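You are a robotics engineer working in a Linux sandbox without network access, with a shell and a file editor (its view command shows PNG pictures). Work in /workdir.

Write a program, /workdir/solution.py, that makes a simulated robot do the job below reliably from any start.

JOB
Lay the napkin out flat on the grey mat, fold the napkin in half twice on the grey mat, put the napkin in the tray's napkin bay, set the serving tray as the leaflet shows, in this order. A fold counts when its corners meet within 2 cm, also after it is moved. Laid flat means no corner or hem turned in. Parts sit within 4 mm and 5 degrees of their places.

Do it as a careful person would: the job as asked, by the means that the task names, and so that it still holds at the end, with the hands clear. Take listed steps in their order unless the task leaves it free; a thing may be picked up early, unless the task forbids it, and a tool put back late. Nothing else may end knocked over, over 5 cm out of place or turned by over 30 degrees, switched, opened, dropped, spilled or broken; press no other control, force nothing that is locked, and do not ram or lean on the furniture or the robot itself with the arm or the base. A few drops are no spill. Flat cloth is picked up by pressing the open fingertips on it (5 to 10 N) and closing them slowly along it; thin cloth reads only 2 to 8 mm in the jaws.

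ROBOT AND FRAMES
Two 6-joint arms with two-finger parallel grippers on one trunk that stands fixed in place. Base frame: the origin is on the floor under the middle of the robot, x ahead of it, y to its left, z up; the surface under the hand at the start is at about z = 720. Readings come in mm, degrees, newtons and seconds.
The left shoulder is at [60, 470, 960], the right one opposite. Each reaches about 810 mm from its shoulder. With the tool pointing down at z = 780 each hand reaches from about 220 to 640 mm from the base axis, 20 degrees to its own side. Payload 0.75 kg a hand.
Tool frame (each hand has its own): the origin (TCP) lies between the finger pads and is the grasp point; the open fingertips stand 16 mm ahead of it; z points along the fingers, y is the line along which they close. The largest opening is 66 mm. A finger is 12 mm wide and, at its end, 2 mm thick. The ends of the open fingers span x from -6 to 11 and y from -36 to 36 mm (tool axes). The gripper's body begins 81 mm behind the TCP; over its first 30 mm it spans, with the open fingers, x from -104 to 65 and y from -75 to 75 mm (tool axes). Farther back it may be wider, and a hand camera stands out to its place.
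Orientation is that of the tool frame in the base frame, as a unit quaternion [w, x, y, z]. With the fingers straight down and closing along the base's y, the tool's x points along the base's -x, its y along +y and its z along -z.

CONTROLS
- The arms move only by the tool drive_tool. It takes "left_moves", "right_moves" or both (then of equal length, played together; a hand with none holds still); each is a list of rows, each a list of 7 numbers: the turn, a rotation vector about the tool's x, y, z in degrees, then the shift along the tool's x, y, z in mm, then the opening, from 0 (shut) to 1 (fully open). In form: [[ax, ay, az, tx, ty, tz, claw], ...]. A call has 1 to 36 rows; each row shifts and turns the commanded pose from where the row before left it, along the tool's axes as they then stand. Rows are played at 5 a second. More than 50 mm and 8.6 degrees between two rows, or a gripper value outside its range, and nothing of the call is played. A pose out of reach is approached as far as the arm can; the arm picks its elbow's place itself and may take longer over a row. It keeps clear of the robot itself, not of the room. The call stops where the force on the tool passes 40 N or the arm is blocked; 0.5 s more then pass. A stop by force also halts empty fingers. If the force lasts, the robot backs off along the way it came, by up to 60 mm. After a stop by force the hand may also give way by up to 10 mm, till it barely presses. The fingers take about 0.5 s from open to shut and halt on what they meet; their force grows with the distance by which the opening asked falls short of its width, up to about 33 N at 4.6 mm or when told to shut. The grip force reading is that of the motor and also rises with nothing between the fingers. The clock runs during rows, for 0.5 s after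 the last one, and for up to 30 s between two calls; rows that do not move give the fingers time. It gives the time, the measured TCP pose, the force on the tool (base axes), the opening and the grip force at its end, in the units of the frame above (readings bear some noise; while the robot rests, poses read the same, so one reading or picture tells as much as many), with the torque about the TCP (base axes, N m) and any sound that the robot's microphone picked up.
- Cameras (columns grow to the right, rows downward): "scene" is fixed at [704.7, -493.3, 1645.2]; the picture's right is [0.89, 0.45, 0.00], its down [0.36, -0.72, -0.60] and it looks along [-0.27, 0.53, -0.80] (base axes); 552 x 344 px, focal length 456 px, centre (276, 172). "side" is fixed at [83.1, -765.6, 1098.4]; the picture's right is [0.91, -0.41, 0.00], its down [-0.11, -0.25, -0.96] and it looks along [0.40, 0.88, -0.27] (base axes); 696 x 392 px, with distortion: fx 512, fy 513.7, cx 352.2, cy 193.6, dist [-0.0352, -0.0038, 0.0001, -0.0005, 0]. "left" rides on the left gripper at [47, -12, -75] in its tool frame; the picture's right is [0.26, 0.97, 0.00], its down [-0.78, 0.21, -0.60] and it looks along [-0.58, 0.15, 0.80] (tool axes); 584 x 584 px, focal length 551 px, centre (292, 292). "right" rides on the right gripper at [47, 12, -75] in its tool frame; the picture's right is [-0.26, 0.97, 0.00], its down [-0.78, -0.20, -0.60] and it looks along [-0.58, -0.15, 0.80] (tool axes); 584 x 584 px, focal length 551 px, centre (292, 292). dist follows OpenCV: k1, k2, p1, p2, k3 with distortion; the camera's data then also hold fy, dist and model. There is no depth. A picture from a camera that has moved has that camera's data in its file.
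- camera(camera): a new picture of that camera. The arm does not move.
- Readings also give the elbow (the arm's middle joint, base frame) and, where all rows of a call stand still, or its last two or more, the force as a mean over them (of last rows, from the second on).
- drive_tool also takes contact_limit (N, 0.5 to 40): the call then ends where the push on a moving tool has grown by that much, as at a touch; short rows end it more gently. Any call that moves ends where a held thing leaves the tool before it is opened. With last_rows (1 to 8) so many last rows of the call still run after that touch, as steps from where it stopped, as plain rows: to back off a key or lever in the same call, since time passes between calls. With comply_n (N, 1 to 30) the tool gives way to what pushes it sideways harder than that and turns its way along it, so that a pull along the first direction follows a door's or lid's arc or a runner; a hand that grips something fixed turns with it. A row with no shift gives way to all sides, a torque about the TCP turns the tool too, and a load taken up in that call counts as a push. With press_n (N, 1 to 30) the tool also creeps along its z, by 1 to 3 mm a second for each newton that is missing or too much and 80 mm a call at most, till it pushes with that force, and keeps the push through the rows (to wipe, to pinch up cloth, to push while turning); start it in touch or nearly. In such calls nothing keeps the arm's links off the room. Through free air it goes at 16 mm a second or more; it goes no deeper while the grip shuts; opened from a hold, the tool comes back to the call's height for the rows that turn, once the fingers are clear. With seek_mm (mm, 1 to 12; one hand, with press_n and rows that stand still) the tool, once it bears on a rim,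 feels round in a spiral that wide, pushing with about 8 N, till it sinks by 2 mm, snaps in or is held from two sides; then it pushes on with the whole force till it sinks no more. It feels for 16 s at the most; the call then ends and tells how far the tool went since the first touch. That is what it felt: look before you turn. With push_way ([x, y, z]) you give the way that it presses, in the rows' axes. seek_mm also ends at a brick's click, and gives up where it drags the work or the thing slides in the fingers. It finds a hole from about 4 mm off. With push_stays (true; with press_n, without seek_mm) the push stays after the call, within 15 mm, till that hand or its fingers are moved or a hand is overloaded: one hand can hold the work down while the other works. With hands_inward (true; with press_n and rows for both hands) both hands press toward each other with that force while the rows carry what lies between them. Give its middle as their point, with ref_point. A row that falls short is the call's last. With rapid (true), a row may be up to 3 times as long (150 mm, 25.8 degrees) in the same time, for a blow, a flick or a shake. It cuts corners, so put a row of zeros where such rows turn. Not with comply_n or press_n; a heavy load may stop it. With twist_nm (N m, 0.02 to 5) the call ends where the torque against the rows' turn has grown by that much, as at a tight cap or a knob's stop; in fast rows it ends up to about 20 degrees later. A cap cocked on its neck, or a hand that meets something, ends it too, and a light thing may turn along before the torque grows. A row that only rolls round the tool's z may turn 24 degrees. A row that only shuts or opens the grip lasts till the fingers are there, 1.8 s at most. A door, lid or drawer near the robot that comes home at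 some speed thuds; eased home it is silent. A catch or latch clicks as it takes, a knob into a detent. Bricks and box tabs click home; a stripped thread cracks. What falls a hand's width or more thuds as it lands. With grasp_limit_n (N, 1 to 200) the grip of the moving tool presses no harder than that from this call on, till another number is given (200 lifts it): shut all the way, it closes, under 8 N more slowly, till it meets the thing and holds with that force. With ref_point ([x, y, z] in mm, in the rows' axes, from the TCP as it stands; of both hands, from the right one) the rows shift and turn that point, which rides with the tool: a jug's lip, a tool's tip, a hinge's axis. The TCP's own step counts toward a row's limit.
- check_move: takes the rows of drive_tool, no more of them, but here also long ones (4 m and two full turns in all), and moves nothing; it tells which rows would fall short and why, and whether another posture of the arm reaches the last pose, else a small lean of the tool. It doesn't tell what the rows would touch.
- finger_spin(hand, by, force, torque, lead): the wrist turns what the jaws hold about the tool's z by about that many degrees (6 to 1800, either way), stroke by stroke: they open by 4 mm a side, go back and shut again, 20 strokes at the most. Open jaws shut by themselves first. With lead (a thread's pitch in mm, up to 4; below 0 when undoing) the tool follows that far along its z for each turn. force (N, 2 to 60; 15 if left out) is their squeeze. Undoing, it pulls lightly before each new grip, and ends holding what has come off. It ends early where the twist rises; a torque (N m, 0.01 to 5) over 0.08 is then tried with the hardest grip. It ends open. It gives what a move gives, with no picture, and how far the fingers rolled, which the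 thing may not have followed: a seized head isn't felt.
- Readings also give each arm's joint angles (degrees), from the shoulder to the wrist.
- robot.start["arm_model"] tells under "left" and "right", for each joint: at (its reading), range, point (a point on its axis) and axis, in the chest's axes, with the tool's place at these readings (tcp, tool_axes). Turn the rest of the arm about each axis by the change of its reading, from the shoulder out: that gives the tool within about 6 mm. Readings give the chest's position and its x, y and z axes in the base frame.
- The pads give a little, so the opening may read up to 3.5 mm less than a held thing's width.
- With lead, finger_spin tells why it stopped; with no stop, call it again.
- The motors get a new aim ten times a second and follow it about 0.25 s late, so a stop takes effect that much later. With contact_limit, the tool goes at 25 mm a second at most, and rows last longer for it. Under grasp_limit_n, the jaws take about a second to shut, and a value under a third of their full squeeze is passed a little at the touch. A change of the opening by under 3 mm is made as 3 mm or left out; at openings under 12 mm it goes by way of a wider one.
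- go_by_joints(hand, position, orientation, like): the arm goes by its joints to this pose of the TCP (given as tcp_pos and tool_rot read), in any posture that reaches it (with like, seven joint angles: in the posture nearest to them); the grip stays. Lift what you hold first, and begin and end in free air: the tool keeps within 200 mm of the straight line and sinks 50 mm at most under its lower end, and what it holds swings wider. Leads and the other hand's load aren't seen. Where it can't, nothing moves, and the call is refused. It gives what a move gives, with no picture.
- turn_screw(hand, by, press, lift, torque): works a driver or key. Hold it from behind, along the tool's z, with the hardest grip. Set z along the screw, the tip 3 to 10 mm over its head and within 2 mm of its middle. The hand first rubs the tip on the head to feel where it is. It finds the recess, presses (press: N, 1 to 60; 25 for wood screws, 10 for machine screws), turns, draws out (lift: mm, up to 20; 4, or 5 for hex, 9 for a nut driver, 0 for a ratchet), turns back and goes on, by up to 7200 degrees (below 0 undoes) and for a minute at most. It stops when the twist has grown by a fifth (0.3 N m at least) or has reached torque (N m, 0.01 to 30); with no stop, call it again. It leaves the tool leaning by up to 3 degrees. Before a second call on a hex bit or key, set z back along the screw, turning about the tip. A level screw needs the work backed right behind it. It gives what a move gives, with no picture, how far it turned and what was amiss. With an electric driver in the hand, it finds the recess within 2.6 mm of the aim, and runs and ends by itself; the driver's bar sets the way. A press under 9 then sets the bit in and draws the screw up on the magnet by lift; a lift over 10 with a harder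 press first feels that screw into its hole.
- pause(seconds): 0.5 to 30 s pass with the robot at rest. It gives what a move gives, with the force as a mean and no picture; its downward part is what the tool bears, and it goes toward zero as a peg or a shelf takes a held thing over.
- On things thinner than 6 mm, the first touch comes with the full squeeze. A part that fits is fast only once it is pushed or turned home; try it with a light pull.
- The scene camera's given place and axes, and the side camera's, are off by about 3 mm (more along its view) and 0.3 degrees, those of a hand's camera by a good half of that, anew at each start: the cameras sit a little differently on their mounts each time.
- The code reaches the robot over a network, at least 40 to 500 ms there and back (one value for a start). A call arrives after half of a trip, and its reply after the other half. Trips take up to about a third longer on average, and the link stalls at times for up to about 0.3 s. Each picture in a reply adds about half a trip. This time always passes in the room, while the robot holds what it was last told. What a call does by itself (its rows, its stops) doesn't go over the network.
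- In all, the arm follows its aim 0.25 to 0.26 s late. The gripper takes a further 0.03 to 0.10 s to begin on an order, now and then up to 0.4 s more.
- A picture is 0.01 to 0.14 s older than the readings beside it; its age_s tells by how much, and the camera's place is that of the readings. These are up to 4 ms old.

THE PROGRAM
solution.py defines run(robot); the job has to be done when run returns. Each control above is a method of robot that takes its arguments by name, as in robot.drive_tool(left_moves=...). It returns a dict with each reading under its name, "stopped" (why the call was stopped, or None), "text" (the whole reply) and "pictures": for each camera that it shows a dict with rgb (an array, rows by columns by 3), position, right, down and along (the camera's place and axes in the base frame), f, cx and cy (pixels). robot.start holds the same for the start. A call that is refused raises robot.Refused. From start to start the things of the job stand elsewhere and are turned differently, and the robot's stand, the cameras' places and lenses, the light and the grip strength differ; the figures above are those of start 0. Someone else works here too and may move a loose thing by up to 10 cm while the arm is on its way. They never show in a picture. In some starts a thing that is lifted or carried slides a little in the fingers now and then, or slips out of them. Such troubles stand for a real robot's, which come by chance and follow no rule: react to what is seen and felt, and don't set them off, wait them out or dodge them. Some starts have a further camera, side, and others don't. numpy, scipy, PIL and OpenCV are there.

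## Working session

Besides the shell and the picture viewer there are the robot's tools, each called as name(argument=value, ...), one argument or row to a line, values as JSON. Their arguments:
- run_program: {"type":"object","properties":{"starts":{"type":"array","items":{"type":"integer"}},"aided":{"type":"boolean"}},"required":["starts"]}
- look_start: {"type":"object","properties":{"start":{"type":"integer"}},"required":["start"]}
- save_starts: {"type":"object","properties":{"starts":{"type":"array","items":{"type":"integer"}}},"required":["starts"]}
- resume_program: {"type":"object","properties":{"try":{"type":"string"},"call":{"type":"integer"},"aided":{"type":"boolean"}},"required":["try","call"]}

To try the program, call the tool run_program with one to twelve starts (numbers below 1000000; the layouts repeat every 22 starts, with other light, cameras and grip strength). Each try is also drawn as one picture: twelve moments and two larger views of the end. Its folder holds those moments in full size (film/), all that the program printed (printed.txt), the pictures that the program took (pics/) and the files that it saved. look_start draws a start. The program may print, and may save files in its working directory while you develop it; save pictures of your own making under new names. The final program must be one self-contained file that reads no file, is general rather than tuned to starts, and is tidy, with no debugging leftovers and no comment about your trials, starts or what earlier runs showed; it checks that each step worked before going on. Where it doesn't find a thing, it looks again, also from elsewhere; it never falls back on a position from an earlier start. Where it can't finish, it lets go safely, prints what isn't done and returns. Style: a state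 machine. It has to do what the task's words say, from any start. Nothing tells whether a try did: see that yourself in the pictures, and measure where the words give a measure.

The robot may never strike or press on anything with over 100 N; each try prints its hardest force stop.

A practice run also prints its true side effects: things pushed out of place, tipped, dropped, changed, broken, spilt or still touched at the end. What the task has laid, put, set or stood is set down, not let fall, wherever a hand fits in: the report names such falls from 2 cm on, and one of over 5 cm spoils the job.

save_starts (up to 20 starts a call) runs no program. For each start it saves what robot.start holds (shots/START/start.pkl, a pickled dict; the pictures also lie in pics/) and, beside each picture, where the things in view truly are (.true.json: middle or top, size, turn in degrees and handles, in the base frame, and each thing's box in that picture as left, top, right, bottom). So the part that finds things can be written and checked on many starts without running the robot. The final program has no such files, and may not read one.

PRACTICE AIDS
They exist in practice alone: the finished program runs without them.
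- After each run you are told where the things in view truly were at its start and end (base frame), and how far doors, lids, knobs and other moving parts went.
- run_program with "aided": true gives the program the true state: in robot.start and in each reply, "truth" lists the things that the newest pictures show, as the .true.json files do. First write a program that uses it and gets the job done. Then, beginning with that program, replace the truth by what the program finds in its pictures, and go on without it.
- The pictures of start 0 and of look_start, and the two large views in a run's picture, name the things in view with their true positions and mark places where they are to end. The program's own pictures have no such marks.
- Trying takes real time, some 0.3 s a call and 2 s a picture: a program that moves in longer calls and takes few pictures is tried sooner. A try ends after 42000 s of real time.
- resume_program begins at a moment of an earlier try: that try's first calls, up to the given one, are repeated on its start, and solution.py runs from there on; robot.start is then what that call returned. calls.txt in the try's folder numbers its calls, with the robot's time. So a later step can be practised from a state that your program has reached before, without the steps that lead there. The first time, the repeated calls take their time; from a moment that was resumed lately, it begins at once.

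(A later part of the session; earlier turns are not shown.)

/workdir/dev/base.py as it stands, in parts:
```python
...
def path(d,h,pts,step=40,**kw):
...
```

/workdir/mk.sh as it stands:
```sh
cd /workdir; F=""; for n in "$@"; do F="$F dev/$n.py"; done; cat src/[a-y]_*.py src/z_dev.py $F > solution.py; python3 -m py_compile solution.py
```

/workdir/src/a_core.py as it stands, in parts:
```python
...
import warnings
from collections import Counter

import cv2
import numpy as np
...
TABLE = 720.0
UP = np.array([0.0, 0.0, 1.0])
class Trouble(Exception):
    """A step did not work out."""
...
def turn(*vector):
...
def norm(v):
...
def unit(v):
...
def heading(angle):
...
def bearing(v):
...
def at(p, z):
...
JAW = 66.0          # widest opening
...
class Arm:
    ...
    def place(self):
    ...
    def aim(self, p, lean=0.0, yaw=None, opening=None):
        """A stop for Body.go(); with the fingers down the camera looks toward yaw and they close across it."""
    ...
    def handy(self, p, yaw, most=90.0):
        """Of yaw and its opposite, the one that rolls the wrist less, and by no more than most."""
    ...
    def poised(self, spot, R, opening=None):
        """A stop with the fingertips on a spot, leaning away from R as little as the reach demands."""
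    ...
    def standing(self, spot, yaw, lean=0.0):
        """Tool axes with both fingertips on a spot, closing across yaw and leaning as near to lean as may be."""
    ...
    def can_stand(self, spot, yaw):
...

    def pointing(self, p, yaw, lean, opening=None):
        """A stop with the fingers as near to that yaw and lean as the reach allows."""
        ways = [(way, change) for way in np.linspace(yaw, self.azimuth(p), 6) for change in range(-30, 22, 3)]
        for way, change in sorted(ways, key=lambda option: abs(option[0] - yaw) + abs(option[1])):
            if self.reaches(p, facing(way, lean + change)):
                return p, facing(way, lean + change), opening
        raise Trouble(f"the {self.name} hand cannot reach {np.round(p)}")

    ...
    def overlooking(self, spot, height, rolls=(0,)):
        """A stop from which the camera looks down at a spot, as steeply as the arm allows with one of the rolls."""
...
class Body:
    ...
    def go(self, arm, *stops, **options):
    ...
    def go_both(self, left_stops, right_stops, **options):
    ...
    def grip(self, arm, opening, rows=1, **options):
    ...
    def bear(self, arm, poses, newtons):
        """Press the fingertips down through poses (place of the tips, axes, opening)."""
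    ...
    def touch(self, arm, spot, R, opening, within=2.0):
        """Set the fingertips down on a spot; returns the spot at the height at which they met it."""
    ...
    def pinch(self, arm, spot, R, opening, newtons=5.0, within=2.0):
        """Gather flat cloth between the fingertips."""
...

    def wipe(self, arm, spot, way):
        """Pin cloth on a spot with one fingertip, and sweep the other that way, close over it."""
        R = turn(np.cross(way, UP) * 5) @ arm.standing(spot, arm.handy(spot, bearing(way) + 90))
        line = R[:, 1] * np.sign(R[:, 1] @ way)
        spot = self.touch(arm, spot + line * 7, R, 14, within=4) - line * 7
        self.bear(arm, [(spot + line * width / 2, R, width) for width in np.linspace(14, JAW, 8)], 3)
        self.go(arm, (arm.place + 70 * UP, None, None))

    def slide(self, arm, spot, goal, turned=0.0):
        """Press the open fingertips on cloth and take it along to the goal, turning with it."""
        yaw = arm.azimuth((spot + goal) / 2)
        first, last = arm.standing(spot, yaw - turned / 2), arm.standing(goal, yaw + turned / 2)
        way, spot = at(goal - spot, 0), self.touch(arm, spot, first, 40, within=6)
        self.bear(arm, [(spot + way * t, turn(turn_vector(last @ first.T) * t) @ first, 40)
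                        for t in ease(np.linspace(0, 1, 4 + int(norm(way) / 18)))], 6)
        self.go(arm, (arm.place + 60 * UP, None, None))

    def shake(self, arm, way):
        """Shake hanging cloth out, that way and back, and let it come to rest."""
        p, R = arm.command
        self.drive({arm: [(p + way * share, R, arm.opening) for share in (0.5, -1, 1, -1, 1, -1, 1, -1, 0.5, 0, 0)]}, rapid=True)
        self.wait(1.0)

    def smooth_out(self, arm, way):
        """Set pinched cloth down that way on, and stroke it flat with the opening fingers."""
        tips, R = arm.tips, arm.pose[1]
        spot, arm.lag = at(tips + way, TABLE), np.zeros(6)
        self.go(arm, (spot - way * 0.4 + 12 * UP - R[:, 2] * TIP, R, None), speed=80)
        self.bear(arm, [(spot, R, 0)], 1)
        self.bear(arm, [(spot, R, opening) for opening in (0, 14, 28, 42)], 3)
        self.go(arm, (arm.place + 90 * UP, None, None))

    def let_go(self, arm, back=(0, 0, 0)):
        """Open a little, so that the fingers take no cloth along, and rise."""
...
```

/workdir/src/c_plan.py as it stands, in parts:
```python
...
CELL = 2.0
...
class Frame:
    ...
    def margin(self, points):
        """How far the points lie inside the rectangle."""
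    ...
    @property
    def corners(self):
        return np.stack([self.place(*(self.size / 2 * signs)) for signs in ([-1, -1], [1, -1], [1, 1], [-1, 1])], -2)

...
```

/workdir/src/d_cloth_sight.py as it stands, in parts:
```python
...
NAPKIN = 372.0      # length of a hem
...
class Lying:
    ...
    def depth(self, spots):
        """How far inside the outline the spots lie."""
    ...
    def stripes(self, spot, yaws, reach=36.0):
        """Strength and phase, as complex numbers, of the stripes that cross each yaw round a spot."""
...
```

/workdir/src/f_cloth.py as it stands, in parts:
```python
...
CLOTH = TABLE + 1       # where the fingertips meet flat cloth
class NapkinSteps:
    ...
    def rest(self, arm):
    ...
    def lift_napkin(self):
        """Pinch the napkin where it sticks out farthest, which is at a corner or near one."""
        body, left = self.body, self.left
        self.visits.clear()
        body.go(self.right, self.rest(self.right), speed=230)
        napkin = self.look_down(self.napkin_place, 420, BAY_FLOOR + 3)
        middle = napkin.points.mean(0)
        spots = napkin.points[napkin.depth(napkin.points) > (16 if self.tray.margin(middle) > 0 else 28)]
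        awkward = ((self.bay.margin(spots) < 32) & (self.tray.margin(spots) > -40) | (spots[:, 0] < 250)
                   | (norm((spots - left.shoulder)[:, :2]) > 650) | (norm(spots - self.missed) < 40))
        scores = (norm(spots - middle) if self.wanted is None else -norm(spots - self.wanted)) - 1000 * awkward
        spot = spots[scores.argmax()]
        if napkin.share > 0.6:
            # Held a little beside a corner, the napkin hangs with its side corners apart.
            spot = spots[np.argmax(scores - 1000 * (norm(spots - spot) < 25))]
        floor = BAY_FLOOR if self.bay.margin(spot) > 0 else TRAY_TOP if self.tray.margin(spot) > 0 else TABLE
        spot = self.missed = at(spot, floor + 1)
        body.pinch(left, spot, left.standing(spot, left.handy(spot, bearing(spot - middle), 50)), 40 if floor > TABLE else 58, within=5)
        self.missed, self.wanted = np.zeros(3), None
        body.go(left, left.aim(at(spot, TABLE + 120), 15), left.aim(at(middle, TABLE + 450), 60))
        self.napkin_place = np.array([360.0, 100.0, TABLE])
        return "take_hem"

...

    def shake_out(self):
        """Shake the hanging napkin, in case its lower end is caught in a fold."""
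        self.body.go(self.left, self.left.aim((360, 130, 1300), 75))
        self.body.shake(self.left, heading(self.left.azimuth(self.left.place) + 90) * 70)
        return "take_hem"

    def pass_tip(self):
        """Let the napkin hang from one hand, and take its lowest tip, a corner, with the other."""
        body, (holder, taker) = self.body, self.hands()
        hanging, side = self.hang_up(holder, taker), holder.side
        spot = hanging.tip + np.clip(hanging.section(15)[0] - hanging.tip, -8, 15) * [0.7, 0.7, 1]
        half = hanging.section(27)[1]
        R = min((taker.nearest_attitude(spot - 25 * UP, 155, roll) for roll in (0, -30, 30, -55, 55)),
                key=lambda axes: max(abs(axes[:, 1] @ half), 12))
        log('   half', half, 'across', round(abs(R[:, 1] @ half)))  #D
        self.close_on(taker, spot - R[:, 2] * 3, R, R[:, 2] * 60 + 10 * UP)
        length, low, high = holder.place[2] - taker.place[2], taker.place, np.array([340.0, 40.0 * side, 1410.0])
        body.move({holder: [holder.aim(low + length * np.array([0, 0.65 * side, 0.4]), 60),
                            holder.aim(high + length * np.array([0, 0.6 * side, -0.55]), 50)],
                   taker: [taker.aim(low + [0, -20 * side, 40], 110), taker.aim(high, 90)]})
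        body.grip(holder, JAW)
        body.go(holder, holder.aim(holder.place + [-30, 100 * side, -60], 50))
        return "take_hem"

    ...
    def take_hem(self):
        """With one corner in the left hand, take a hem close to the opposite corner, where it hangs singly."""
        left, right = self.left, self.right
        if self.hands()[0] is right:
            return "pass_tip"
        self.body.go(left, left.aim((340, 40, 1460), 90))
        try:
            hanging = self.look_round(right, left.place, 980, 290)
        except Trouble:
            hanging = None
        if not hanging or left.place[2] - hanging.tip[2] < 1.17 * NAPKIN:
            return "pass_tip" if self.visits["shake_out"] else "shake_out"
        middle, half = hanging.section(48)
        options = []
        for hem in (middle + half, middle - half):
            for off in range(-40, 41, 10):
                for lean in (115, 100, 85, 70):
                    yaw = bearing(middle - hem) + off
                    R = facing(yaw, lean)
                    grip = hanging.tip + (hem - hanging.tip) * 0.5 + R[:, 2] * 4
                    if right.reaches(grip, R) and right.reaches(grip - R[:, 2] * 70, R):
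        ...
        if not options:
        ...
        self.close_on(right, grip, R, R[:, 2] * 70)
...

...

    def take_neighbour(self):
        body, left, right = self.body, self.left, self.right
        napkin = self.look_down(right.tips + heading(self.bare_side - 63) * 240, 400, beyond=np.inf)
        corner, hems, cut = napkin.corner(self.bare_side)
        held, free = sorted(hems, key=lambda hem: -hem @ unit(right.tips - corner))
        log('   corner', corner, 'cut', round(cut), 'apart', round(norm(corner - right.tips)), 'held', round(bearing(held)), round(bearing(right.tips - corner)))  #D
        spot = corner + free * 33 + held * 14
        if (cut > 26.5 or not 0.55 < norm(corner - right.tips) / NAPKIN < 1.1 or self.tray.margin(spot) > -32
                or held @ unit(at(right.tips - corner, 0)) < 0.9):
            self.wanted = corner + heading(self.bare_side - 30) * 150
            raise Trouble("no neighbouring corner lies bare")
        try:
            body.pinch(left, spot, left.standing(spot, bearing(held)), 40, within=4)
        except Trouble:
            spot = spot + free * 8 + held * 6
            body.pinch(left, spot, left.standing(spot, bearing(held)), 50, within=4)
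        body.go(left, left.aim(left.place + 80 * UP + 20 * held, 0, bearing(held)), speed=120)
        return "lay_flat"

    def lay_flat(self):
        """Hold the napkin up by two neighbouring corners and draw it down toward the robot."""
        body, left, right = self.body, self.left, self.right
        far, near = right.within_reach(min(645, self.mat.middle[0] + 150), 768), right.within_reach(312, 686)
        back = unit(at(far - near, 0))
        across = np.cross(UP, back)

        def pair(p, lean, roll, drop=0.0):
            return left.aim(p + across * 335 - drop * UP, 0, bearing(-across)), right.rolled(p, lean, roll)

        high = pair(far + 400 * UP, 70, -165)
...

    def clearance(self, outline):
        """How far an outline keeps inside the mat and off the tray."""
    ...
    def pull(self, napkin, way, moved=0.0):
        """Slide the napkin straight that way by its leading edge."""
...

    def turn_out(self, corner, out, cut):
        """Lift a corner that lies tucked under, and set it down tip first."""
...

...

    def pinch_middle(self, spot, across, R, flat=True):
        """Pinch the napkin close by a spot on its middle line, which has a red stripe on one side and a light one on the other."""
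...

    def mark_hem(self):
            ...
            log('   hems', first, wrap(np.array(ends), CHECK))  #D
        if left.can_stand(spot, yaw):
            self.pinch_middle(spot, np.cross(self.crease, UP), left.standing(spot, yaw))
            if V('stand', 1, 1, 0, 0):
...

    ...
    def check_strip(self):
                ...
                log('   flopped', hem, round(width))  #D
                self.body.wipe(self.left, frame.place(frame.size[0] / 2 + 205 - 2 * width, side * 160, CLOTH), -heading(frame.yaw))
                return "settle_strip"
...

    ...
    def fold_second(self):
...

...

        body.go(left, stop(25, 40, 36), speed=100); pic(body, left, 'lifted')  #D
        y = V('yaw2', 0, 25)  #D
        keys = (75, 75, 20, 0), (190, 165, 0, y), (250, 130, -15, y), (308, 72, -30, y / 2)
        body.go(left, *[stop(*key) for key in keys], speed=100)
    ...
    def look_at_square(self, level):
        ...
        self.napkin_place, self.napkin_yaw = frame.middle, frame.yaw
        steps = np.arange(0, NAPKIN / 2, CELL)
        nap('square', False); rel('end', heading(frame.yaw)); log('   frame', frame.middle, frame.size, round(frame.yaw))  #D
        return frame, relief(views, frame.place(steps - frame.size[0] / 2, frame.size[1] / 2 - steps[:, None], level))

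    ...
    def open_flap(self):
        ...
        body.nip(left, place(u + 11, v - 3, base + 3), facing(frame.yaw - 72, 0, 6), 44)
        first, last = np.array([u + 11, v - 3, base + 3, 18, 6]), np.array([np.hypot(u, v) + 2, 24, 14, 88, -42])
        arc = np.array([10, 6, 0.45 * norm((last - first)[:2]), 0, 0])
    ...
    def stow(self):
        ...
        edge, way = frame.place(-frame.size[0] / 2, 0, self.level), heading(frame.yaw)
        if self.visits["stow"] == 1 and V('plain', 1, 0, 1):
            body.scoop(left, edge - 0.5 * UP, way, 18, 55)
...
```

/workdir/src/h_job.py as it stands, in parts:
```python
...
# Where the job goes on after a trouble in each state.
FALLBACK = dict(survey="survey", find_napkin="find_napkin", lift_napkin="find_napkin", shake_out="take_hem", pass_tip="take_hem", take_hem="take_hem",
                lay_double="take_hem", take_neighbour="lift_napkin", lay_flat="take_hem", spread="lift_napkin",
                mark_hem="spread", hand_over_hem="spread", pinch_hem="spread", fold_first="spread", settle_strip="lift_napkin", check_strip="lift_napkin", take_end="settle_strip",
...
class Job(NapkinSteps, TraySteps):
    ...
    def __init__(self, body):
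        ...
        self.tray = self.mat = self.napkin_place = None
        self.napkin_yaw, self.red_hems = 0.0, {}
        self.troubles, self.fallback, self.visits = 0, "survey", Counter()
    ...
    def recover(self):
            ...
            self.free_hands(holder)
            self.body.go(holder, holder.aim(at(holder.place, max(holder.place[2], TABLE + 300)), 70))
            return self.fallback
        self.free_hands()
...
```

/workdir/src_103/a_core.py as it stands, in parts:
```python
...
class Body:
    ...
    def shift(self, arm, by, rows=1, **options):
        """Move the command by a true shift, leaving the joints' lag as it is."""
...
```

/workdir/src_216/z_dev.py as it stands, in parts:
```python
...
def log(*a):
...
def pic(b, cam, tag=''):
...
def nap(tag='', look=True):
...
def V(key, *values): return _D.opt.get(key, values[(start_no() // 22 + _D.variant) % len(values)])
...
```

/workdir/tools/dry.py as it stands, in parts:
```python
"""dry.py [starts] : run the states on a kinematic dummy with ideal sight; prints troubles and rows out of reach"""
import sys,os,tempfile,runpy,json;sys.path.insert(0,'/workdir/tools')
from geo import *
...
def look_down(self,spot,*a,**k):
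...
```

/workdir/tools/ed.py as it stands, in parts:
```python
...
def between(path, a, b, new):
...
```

```bash
cd /workdir; cp -r src src_219; cat > /tmp/e1.py <<'E'
import sys;sys.path.insert(0,'/workdir/tools'); from ed import *
sub(F,'''        spots = napkin.points[napkin.depth(napkin.points) > (16 if self.tray.margin(middle) > 0 else 28)]
''','''        inward, depth = (24, 6) if self.tray.margin(middle) > 0 else (42, 24)
        spots = napkin.outline + unit(middle - napkin.outline) * inward
''')
sub(F,'''| (norm(spots - self.missed) < 40))''','''| (norm(spots - self.missed) < 20) | (napkin.depth(spots) < depth))''')
between(F,'    def shake_out(self):','    def pass_tip(self):','')
sub(F,'''return "pass_tip" if self.visits["shake_out"] else "shake_out"''','''return "pass_tip"''')
between(A,'    def shake(self, arm, way):','    def smooth_out','')
sub(H,' shake_out="take_hem",','')
sub(H,'take_neighbour="lift_napkin"','take_neighbour="take_hem"')
sub(H,'''            self.body.go(holder, holder.aim(at(holder.place, max(holder.place[2], TABLE + 300)), 70))
''','''            if holder.place[2] < TABLE + 500:
                nearer = holder.place + unit(at(holder.shoulder - holder.place, 0)) * 90
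                self.body.go(holder, holder.aim(at(nearer, TABLE + 540), 80))
''')
between(F,'    def take_neighbour(self):','    def lay_flat(self):','''    def take_neighbour(self):
        """Pinch the bare corner with the left hand."""
        body, left, right = self.body, self.left, self.right
        napkin = self.look_down(right.tips + heading(self.bare_side - 63) * 240, 400, beyond=np.inf)
        corner, hems, cut = napkin.corner(self.bare_side)
        held, free = sorted(hems, key=lambda hem: -hem @ unit(right.tips - corner))
        log('   corner', corner, 'cut', round(cut), 'apart', round(norm(corner - right.tips)), 'held', round(bearing(held)), round(bearing(right.tips - corner)))  #D
        spot = corner + free * 33 + held * 14
        if (cut > 26.5 or not 0.55 < norm(corner - right.tips) / NAPKIN < 1.1 or self.tray.margin(spot) > -32
                or held @ unit(at(right.tips - corner, 0)) < 0.9):
            raise Trouble("no neighbouring corner lies bare")
        try:
            body.pinch(left, spot, left.standing(spot, bearing(held)), 40, within=4)
        except Trouble:
            spot = spot + free * 8 + held * 6
            body.pinch(left, spot, left.standing(spot, bearing(held)), 50, within=4)
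        if left.width > 2.95:
            body.let_go(left)
            raise Trouble("two corners were pinched together")
        body.go(left, left.aim(left.place + 80 * UP + 20 * held, 0, bearing(held)), speed=120)
        if cut < 13 and self.visits["take_neighbour"] < 4 and napkin.has_like_hems(corner, hems):
            # The cloth folds truer when such a corner is the right hand's, so the napkin is hung from this one.
            log('   like hems')  #D
            body.grip(right, JAW, 2)
            body.go_both([left.aim(at(spot, TABLE + 480), 60)], [self.rest(right)])
            return "take_hem"
        return "lay_flat"

''')
sub(D,'''    def corners(self):
        """What corner''','''    def has_like_hems(self, corner, hems):
        """Whether both hems of a corner run along stripes of the same colour."""
        first, second = self.stripes(corner + hems.sum(0) * 46, bearing(-hems), 44)
        return abs(np.angle(first / second)) < 1.1

    def corners(self):
        """What corner''')
between(F,'    def turn_out(self','    def pinch_middle','''    def fetch_corner(self, napkin, index):
        """Slide the open napkin until that corner is within the left hand's reach, if need be a little off the mat."""
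        def cost(frame):
            on_mat, off_tray = self.mat.margin(frame.outline).min(-1), -self.tray.margin(frame.outline).max(-1)
            too_far = norm((frame.corners[..., index, :] - self.left.shoulder)[..., :2]) - 630
            lacks = np.maximum([too_far, 10 - on_mat, -25 - on_mat, 14 - off_tray, 215 - frame.corners[..., 0].min(-1)], 0)
            return np.tensordot([1, 0.3, 2, 2, 2], lacks, 1)
        self.shift(napkin, (NAPKIN, NAPKIN), cost)

    def turn_out(self, corner, out, cut):
        """Lift a corner that lies tucked under, and set it down tip first."""
        body, left = self.body, self.left
        spot = corner - out * (2 * cut + 14)
        R = left.standing(spot, left.standing_yaw(spot, bearing(out)))
        body.pinch(left, spot, R, 50, within=4)
        body.go(left, left.poised(spot + out * 20 + 45 * UP, turn(np.cross(out, UP) * 25) @ R), speed=100)
        nap('ear'); pic(body, left, 'ear')  #D
        body.go(left, left.poised(spot + out * 12 + 24 * UP, R), speed=100)
        body.smooth_out(left, -out * 20)

    def spread(self):
        """Slide the napkin onto the mat and work out its ripples and turned corners."""
        tugs = stretches = 0
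        ears, fetched = np.zeros(4, int), None
        for _ in range(18):
            napkin = self.look_down(self.napkin_place, wide=True)
            if napkin.share < (0.84 if tugs else 0.7):
                raise Trouble("the napkin does not lie open")
            if fetched is None and self.clearance(napkin.outline) < 5:
                self.shift(napkin, (NAPKIN, NAPKIN), self.flat_cost)
                continue
            corners, hems, cuts = napkin.corners()
            lacks, self.wanted = NAPKIN - norm(corners - np.roll(corners, 1, 0)), corners[0]
            short, long = sorted(corners[2:] - corners[:2], key=norm)
            log('   sides', NAPKIN - lacks, 'cuts', np.round(cuts), 'diagonals', round(norm(short)), round(norm(long)))  #D
            turned = cuts - np.where(ears > 0, 13, 9.5)
            worst = turned.argmax() if fetched is None else fetched
            open_wide = fetched is not None or napkin.share > 0.94 and (lacks.max() < 12 or cuts.max() > 20)
            if open_wide and turned[worst] > 0 and ears[worst] < 4:
                out = -unit(hems[worst].sum(0))
                if fetched is None and norm((corners[worst] - self.left.shoulder)[:2]) > 655:
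                    log('   fetch', worst)  #D
                    self.fetch_corner(napkin, worst)
                    fetched = worst
                    continue
                ears[worst] += 1
                log('   ear', worst, ears[worst])  #D
                with suppress(Trouble):
                    if ears[worst] % 2:
                        self.body.wipe(self.left, corners[worst] - out * 1.4 * cuts[worst], out, 0.6 * cuts[worst] + 24)
                    else:
                        self.turn_out(corners[worst], out, cuts[worst])
            elif fetched is not None:
                pass
            elif cuts.max() < 13 and norm(long) - norm(short) > 10 and stretches < 2:
                # Ripples shorten one diagonal; they are drawn out from both of its ends.
                stretches, way = stretches + 1, unit(short) * 50
                self.pull(napkin, way)
                self.pull(napkin, -way, moved=way)
            elif open_wide and turned[worst] <= 0:
                self.flat, self.wanted = napkin, None
                return "mark_hem"
            elif tugs < 2 and not open_wide:
                tugs, worst = tugs + 1, np.argmax(cuts + np.maximum(lacks, np.roll(lacks, -1)).clip(0))
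                self.pull(napkin, unit(napkin.frame.middle - corners[worst]) * 80)
            else:
                break
            fetched = None
        raise Trouble("the napkin does not lie flat")

''')
sub(A,'from collections import Counter\n','from collections import Counter\nfrom contextlib import suppress\n')
sub(A,'''    def pointing(self''','''    def standing_yaw(self, spot, yaw):
        """The yaw nearest to that one, or to its opposite, at which the hand can stand on a spot."""
        yaws = [self.handy(spot, yaw, most) for most in (90, 60, 45, 30, 20, 10, 0)]
        return next((yaw for yaw in yaws if self.can_stand(spot, yaw)), yaws[-1])

    def pointing(self''')
between(A,'    def wipe(self','    def slide(self','''    def wipe(self, arm, flap, way, before):
        """Pin cloth with one fingertip some way before a flap, and sweep the other through the flap, close over the cloth."""
        R = arm.standing(flap + way * 10, arm.standing_yaw(flap + way * 10, bearing(way) + 90))
        way = R[:, 1] * np.sign(R[:, 1] @ way)
        tilt = turn(np.cross(way, UP) * 5)
        R, line = tilt @ R, tilt @ way
        spot = self.touch(arm, flap - way * before + line * 7, R, 14, within=4) - line * 7
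        log('   wipe', spot, round(bearing(way)), 'lean', round(np.degrees(np.arccos(-R[2, 2]))))  #D
        self.bear(arm, [(spot + line * width / 2, R, width) for width in np.linspace(14, JAW, 8)], 3)
        self.go(arm, (arm.place + 70 * UP, None, None))

''')
sub(F,'''frame.place(frame.size[0] / 2 + 205 - 2 * width, side * 160, CLOTH), -heading(frame.yaw))''','''frame.place(frame.size[0] / 2 + 180 - 2 * width, side * 160, CLOTH), -heading(frame.yaw), 25)''')
sub(F,'''        if left.can_stand(spot, yaw):
            self.pinch_middle''','''        self.turned_round = self.red_hems["left"] != self.red_hems["far"] and not self.turned_round
        if self.turned_round:
            self.wanted = corners[3]
            raise Trouble("the napkin lies a quarter turn from the way it folds truest")
        if left.can_stand(spot, yaw):
            self.pinch_middle''')
sub(F,'''            raise Trouble("the napkin lies a quarter turn from the way it folds truest")''','''            log('!! turned round')  #D
            return "lift_napkin"''')
sub(H,'self.napkin_yaw, self.red_hems = 0.0, {}','self.napkin_yaw, self.red_hems, self.turned_round = 0.0, {}, False')
sub(F,'''        y = V('yaw2', 0, 25)  #D
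        keys = (75, 75, 20, 0), (190, 165, 0, y), (250, 130, -15, y), (308, 72, -30, y / 2)''','''        keys = (75, 75, 20, 0), (190, 165, 0, 25), (250, 130, -15, 25), (308, 72, -30, 12)''')
sub(F,''' and V('plain', 1, 0, 1):''',':')
sub(F,'np.hypot(u, v) + 2, 24, 14','np.hypot(u, v) + 2, 28, 14')
sub(F,'''        steps = np.arange(0, NAPKIN / 2, CELL)
''','''        steps = np.arange(0, NAPKIN / 2, CELL)
        for e in (-25, 25): self.body.go(left, left.overlooking(frame.place(78 + e, e - 78), 250, (0, 90, -90, 155, -155)), speed=230); pic(self.body, left, 'close')  #D
''')
E
python3 /tmp/e1.py; grep -n "class Frame" -A45 src/c_plan.py | grep -n "corners\|outline" ; sed -n '/def overlooking/,/^$/p' src/a_core.py; sh mk.sh main; cd tools; cat dry.py | head -70; time python3 dry.py "[3,10]" '{"until":"find_parts","strip":99,"square":99,"bay":99}' | tail -20
```

```text
19:62-    def corners(self):
23:66-    def outline(self):
24:67-        return np.concatenate(np.linspace(self.corners, np.roll(self.corners, 1, -2), 8, endpoint=False), -2)
    def overlooking(self, spot, height, rolls=(0,)):
        """A stop from which the camera looks down at a spot, as steeply as the arm allows with one of the rolls."""
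        out = heading(self.azimuth(spot))
        ways = [(slant, share, roll) for slant in range(0, 66, 3) for share in (1.0, 0.88, 0.76) for roll in rolls]
        for slant, share, roll in sorted(ways, key=lambda way: way[0] - 200 * way[1] + abs(way[2]) / 30):
            stop = self.sighting(spot + height * share * (turn(np.cross(out, UP) * slant) @ UP), spot, bearing(out) + roll)
            if stop:
                return stop
        raise Trouble(f"the {self.name} camera cannot look at {np.round(spot)}")

"""dry.py [starts] : run the states on a kinematic dummy with ideal sight; prints troubles and rows out of reach"""
import sys,os,tempfile,runpy,json;sys.path.insert(0,'/workdir/tools')
from geo import *
d=tempfile.mkdtemp(suffix='_start0'); os.chdir(d)
G={'__name__':'sol'}; exec(compile(open('/workdir/solution.py').read(),'solution.py','exec'),G); S=types.SimpleNamespace(**G)
UP=S.UP
class Fake:
    class Refused(Exception): pass
    def __init__(s,no):
        s.start=dict(load(no)); s.st={k:v for k,v in s.start.items() if k not in('pictures','text','arm_model')}
        s.arms={n:S.Arm(n,s.start) for n in('left','right')}; s.pose={n:a.read_pose for n,a in s.arms.items()}; s.said=set(); s.near=1e9; s.track=[]
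    def say(s,*a):
        if (S._D.state,a[0],a[1]) not in s.said: s.said.add((S._D.state,a[0],a[1])); print('   ',S._D.state,*a)
    def rep(s): return dict(s.st,stopped=None,text='')
    def drive_tool(s,**kw):
        n_=len(kw.get('left_moves',kw.get('right_moves')))
        for k in range(n_):
          for n,a in s.arms.items():
            if n+'_moves' not in kw: continue
            r=kw[n+'_moves'][k]; P,R=s.pose[n]; q=np.array(s.st[n+'_joint angles'])[a.MOVING]
            if max(np.linalg.norm(r[:3])/8.6,np.linalg.norm(r[3:6])/50)>(3 if kw.get('rapid') else 1): s.say('long row',n,r)
            P=P+R@r[3:6]; R=R@S.turn(r[:3]); s.st[n+'_grip_width']=max(r[6]*66,2.2)
            if not a.reaches(P,R,0): s.say('unreachable',n,P,a.solve(P,R))
            q2=a.solve(P,R,q)
            if q2 is not None:
                if abs(q2-q).max()>30: s.say('jump',n,q,q2)
                q=q2
            s.pose[n]=(P,R); x,y,z,w=Rot.from_matrix(R).as_quat()
            s.st.update({n+'_tcp_pos':P,n+'_tool_rot':[w,x,y,z],n+'_joint angles':np.insert(q,2,0)})
          B={n:s.balls(n) for n in s.arms}; g=(np.linalg.norm(B['left'][:,None,:3]-B['right'][None,:,:3],axis=-1)-B['left'][:,None,3]-B['right'][None,:,3]).min()
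          if g<10: s.say('arms near','',round(g),s.pose['left'][0],s.pose['right'][0])
          for n in B:
              low=(B[n][2:,2]-B[n][2:,3]).min()
              if low<742: s.say('body low',n,round(low),s.pose[n][0])
          s.track.append((S._D.state,B))
        s.st['time']+=0.5+0.2*n_
        return s.rep()
    def balls(s,n):
        a=s.arms[n]; P,R=s.pose[n]; q=np.array(s.st[n+'_joint angles'])[a.MOVING]; pl=a.chain(q)[3]
        H=np.array([[0,0,8,8],[0,0,-40,26],[-30,0,-96,44],[0,0,-96,38],[0,0,-150,35],[0,0,-200,35],[0,60,-96,20],[0,-60,-96,20],[55,-12*a.side,-85,28]],float)
        return np.array([[*(P+R@h[:3]),h[3]] for h in H]+[[*(pl[2]+(pl[3]-pl[2])*t),35] for t in np.linspace(0,1,7)])
    def pause(s,seconds): s.st['time']+=seconds; return s.rep()
    def camera(s,camera): return dict(pictures={camera:s.start['pictures']['left']},text='')
rng=np.random.default_rng(int(os.environ.get('SEED',0)))
def lying(frame):
    def mosaic(views,images,points):
        u=frame.own(points); m=frame.margin(points)>0
        return np.where(m,0.03+0.1*((np.sin(u[...,0]/S.CHECK*2*np.pi)>0)*1.0+(np.sin(u[...,1]/S.CHECK*2*np.pi)>0)),0).astype(np.float32)
    G['mosaic']=mosaic
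class Hang:
    def __init__(s,views,grip):
        s.tip=grip+[*rng.uniform(-55,55,2),-(Hang.L.pop(0) if Hang.L else 490)]; s.sure=True; s.h=S.heading(rng.uniform(0,180))
    def section(s,h): return s.tip+UP*h,s.h*h
G['Hanging']=Hang; G['gaps']=lambda:[0]; G['save_state']=lambda *a:None; G['pickle']=types.SimpleNamespace(dump=lambda *a:None,load=pickle.load)
J=S.Job; look=J.look_down
def look_down(self,spot,*a,**k):
    st=S._D.state; N=S.NAPKIN; F=S.Frame; j=rng.uniform(-10,10,3)*[1,1,0]; y=rng.uniform(-4,4)
    if st=='lift_napkin': f=F(self.napkin_place,0,(160,160))
    elif st=='take_neighbour':
        c=S.at(self.right.tips,720)+S.heading(rng.uniform(105,125))*rng.uniform(180,310); w=S.bearing(self.right.tips-c); f=F(c+S.heading(w+45)*140,w,(198,198))
    elif st=='spread':
        self.n=getattr(self,'n',0)+1; f=F(self.napkin_place+j,(-17 if self.n==1 else -7)+y,(N,N))
    elif st=='pinch_hem': f=F(S.at(self.right.tips,720)+self.crease*(N/2-20),S.bearing(self.crease)-90,(N,N))
    elif st=='settle_strip':
        self.m=getattr(self,'m',0)+1; f=F(self.napkin_place+j,self.napkin_yaw+y*(self.m>1),(N/2,N))
    elif st=='turn_strip': f=F(self.napkin_place+j,self.napkin_yaw+y,(N/2,N))
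    elif st=='fold_second': f=F(S.at(self.right.tips,720)+self.crease*40,S.bearing(self.crease),(N/2,N))
    else: f=F(self.napkin_place+j,self.napkin_yaw+y,(N/2,N/2))
    lying(f); return look(self,spot,*a,**k)
J.look_down=look_down
start 3
    take_end body low left 740 [447.6 165.9 735.3]
    stow body low left 741 [474.  346.5 754.8]
    time 673
start 10
take_neighbour: no neighbouring corner lies bare
    time 227
real	0m13.073s
user	0m14.404s
sys	0m0.318s
```

```bash
cd /workdir; echo '{"all":{"troubles":30,"real":2700,"until":"find_parts","bay":0,"square":30},"queue":[]}' > plan.json; sh mk.sh main
```

```text
(no output)
```

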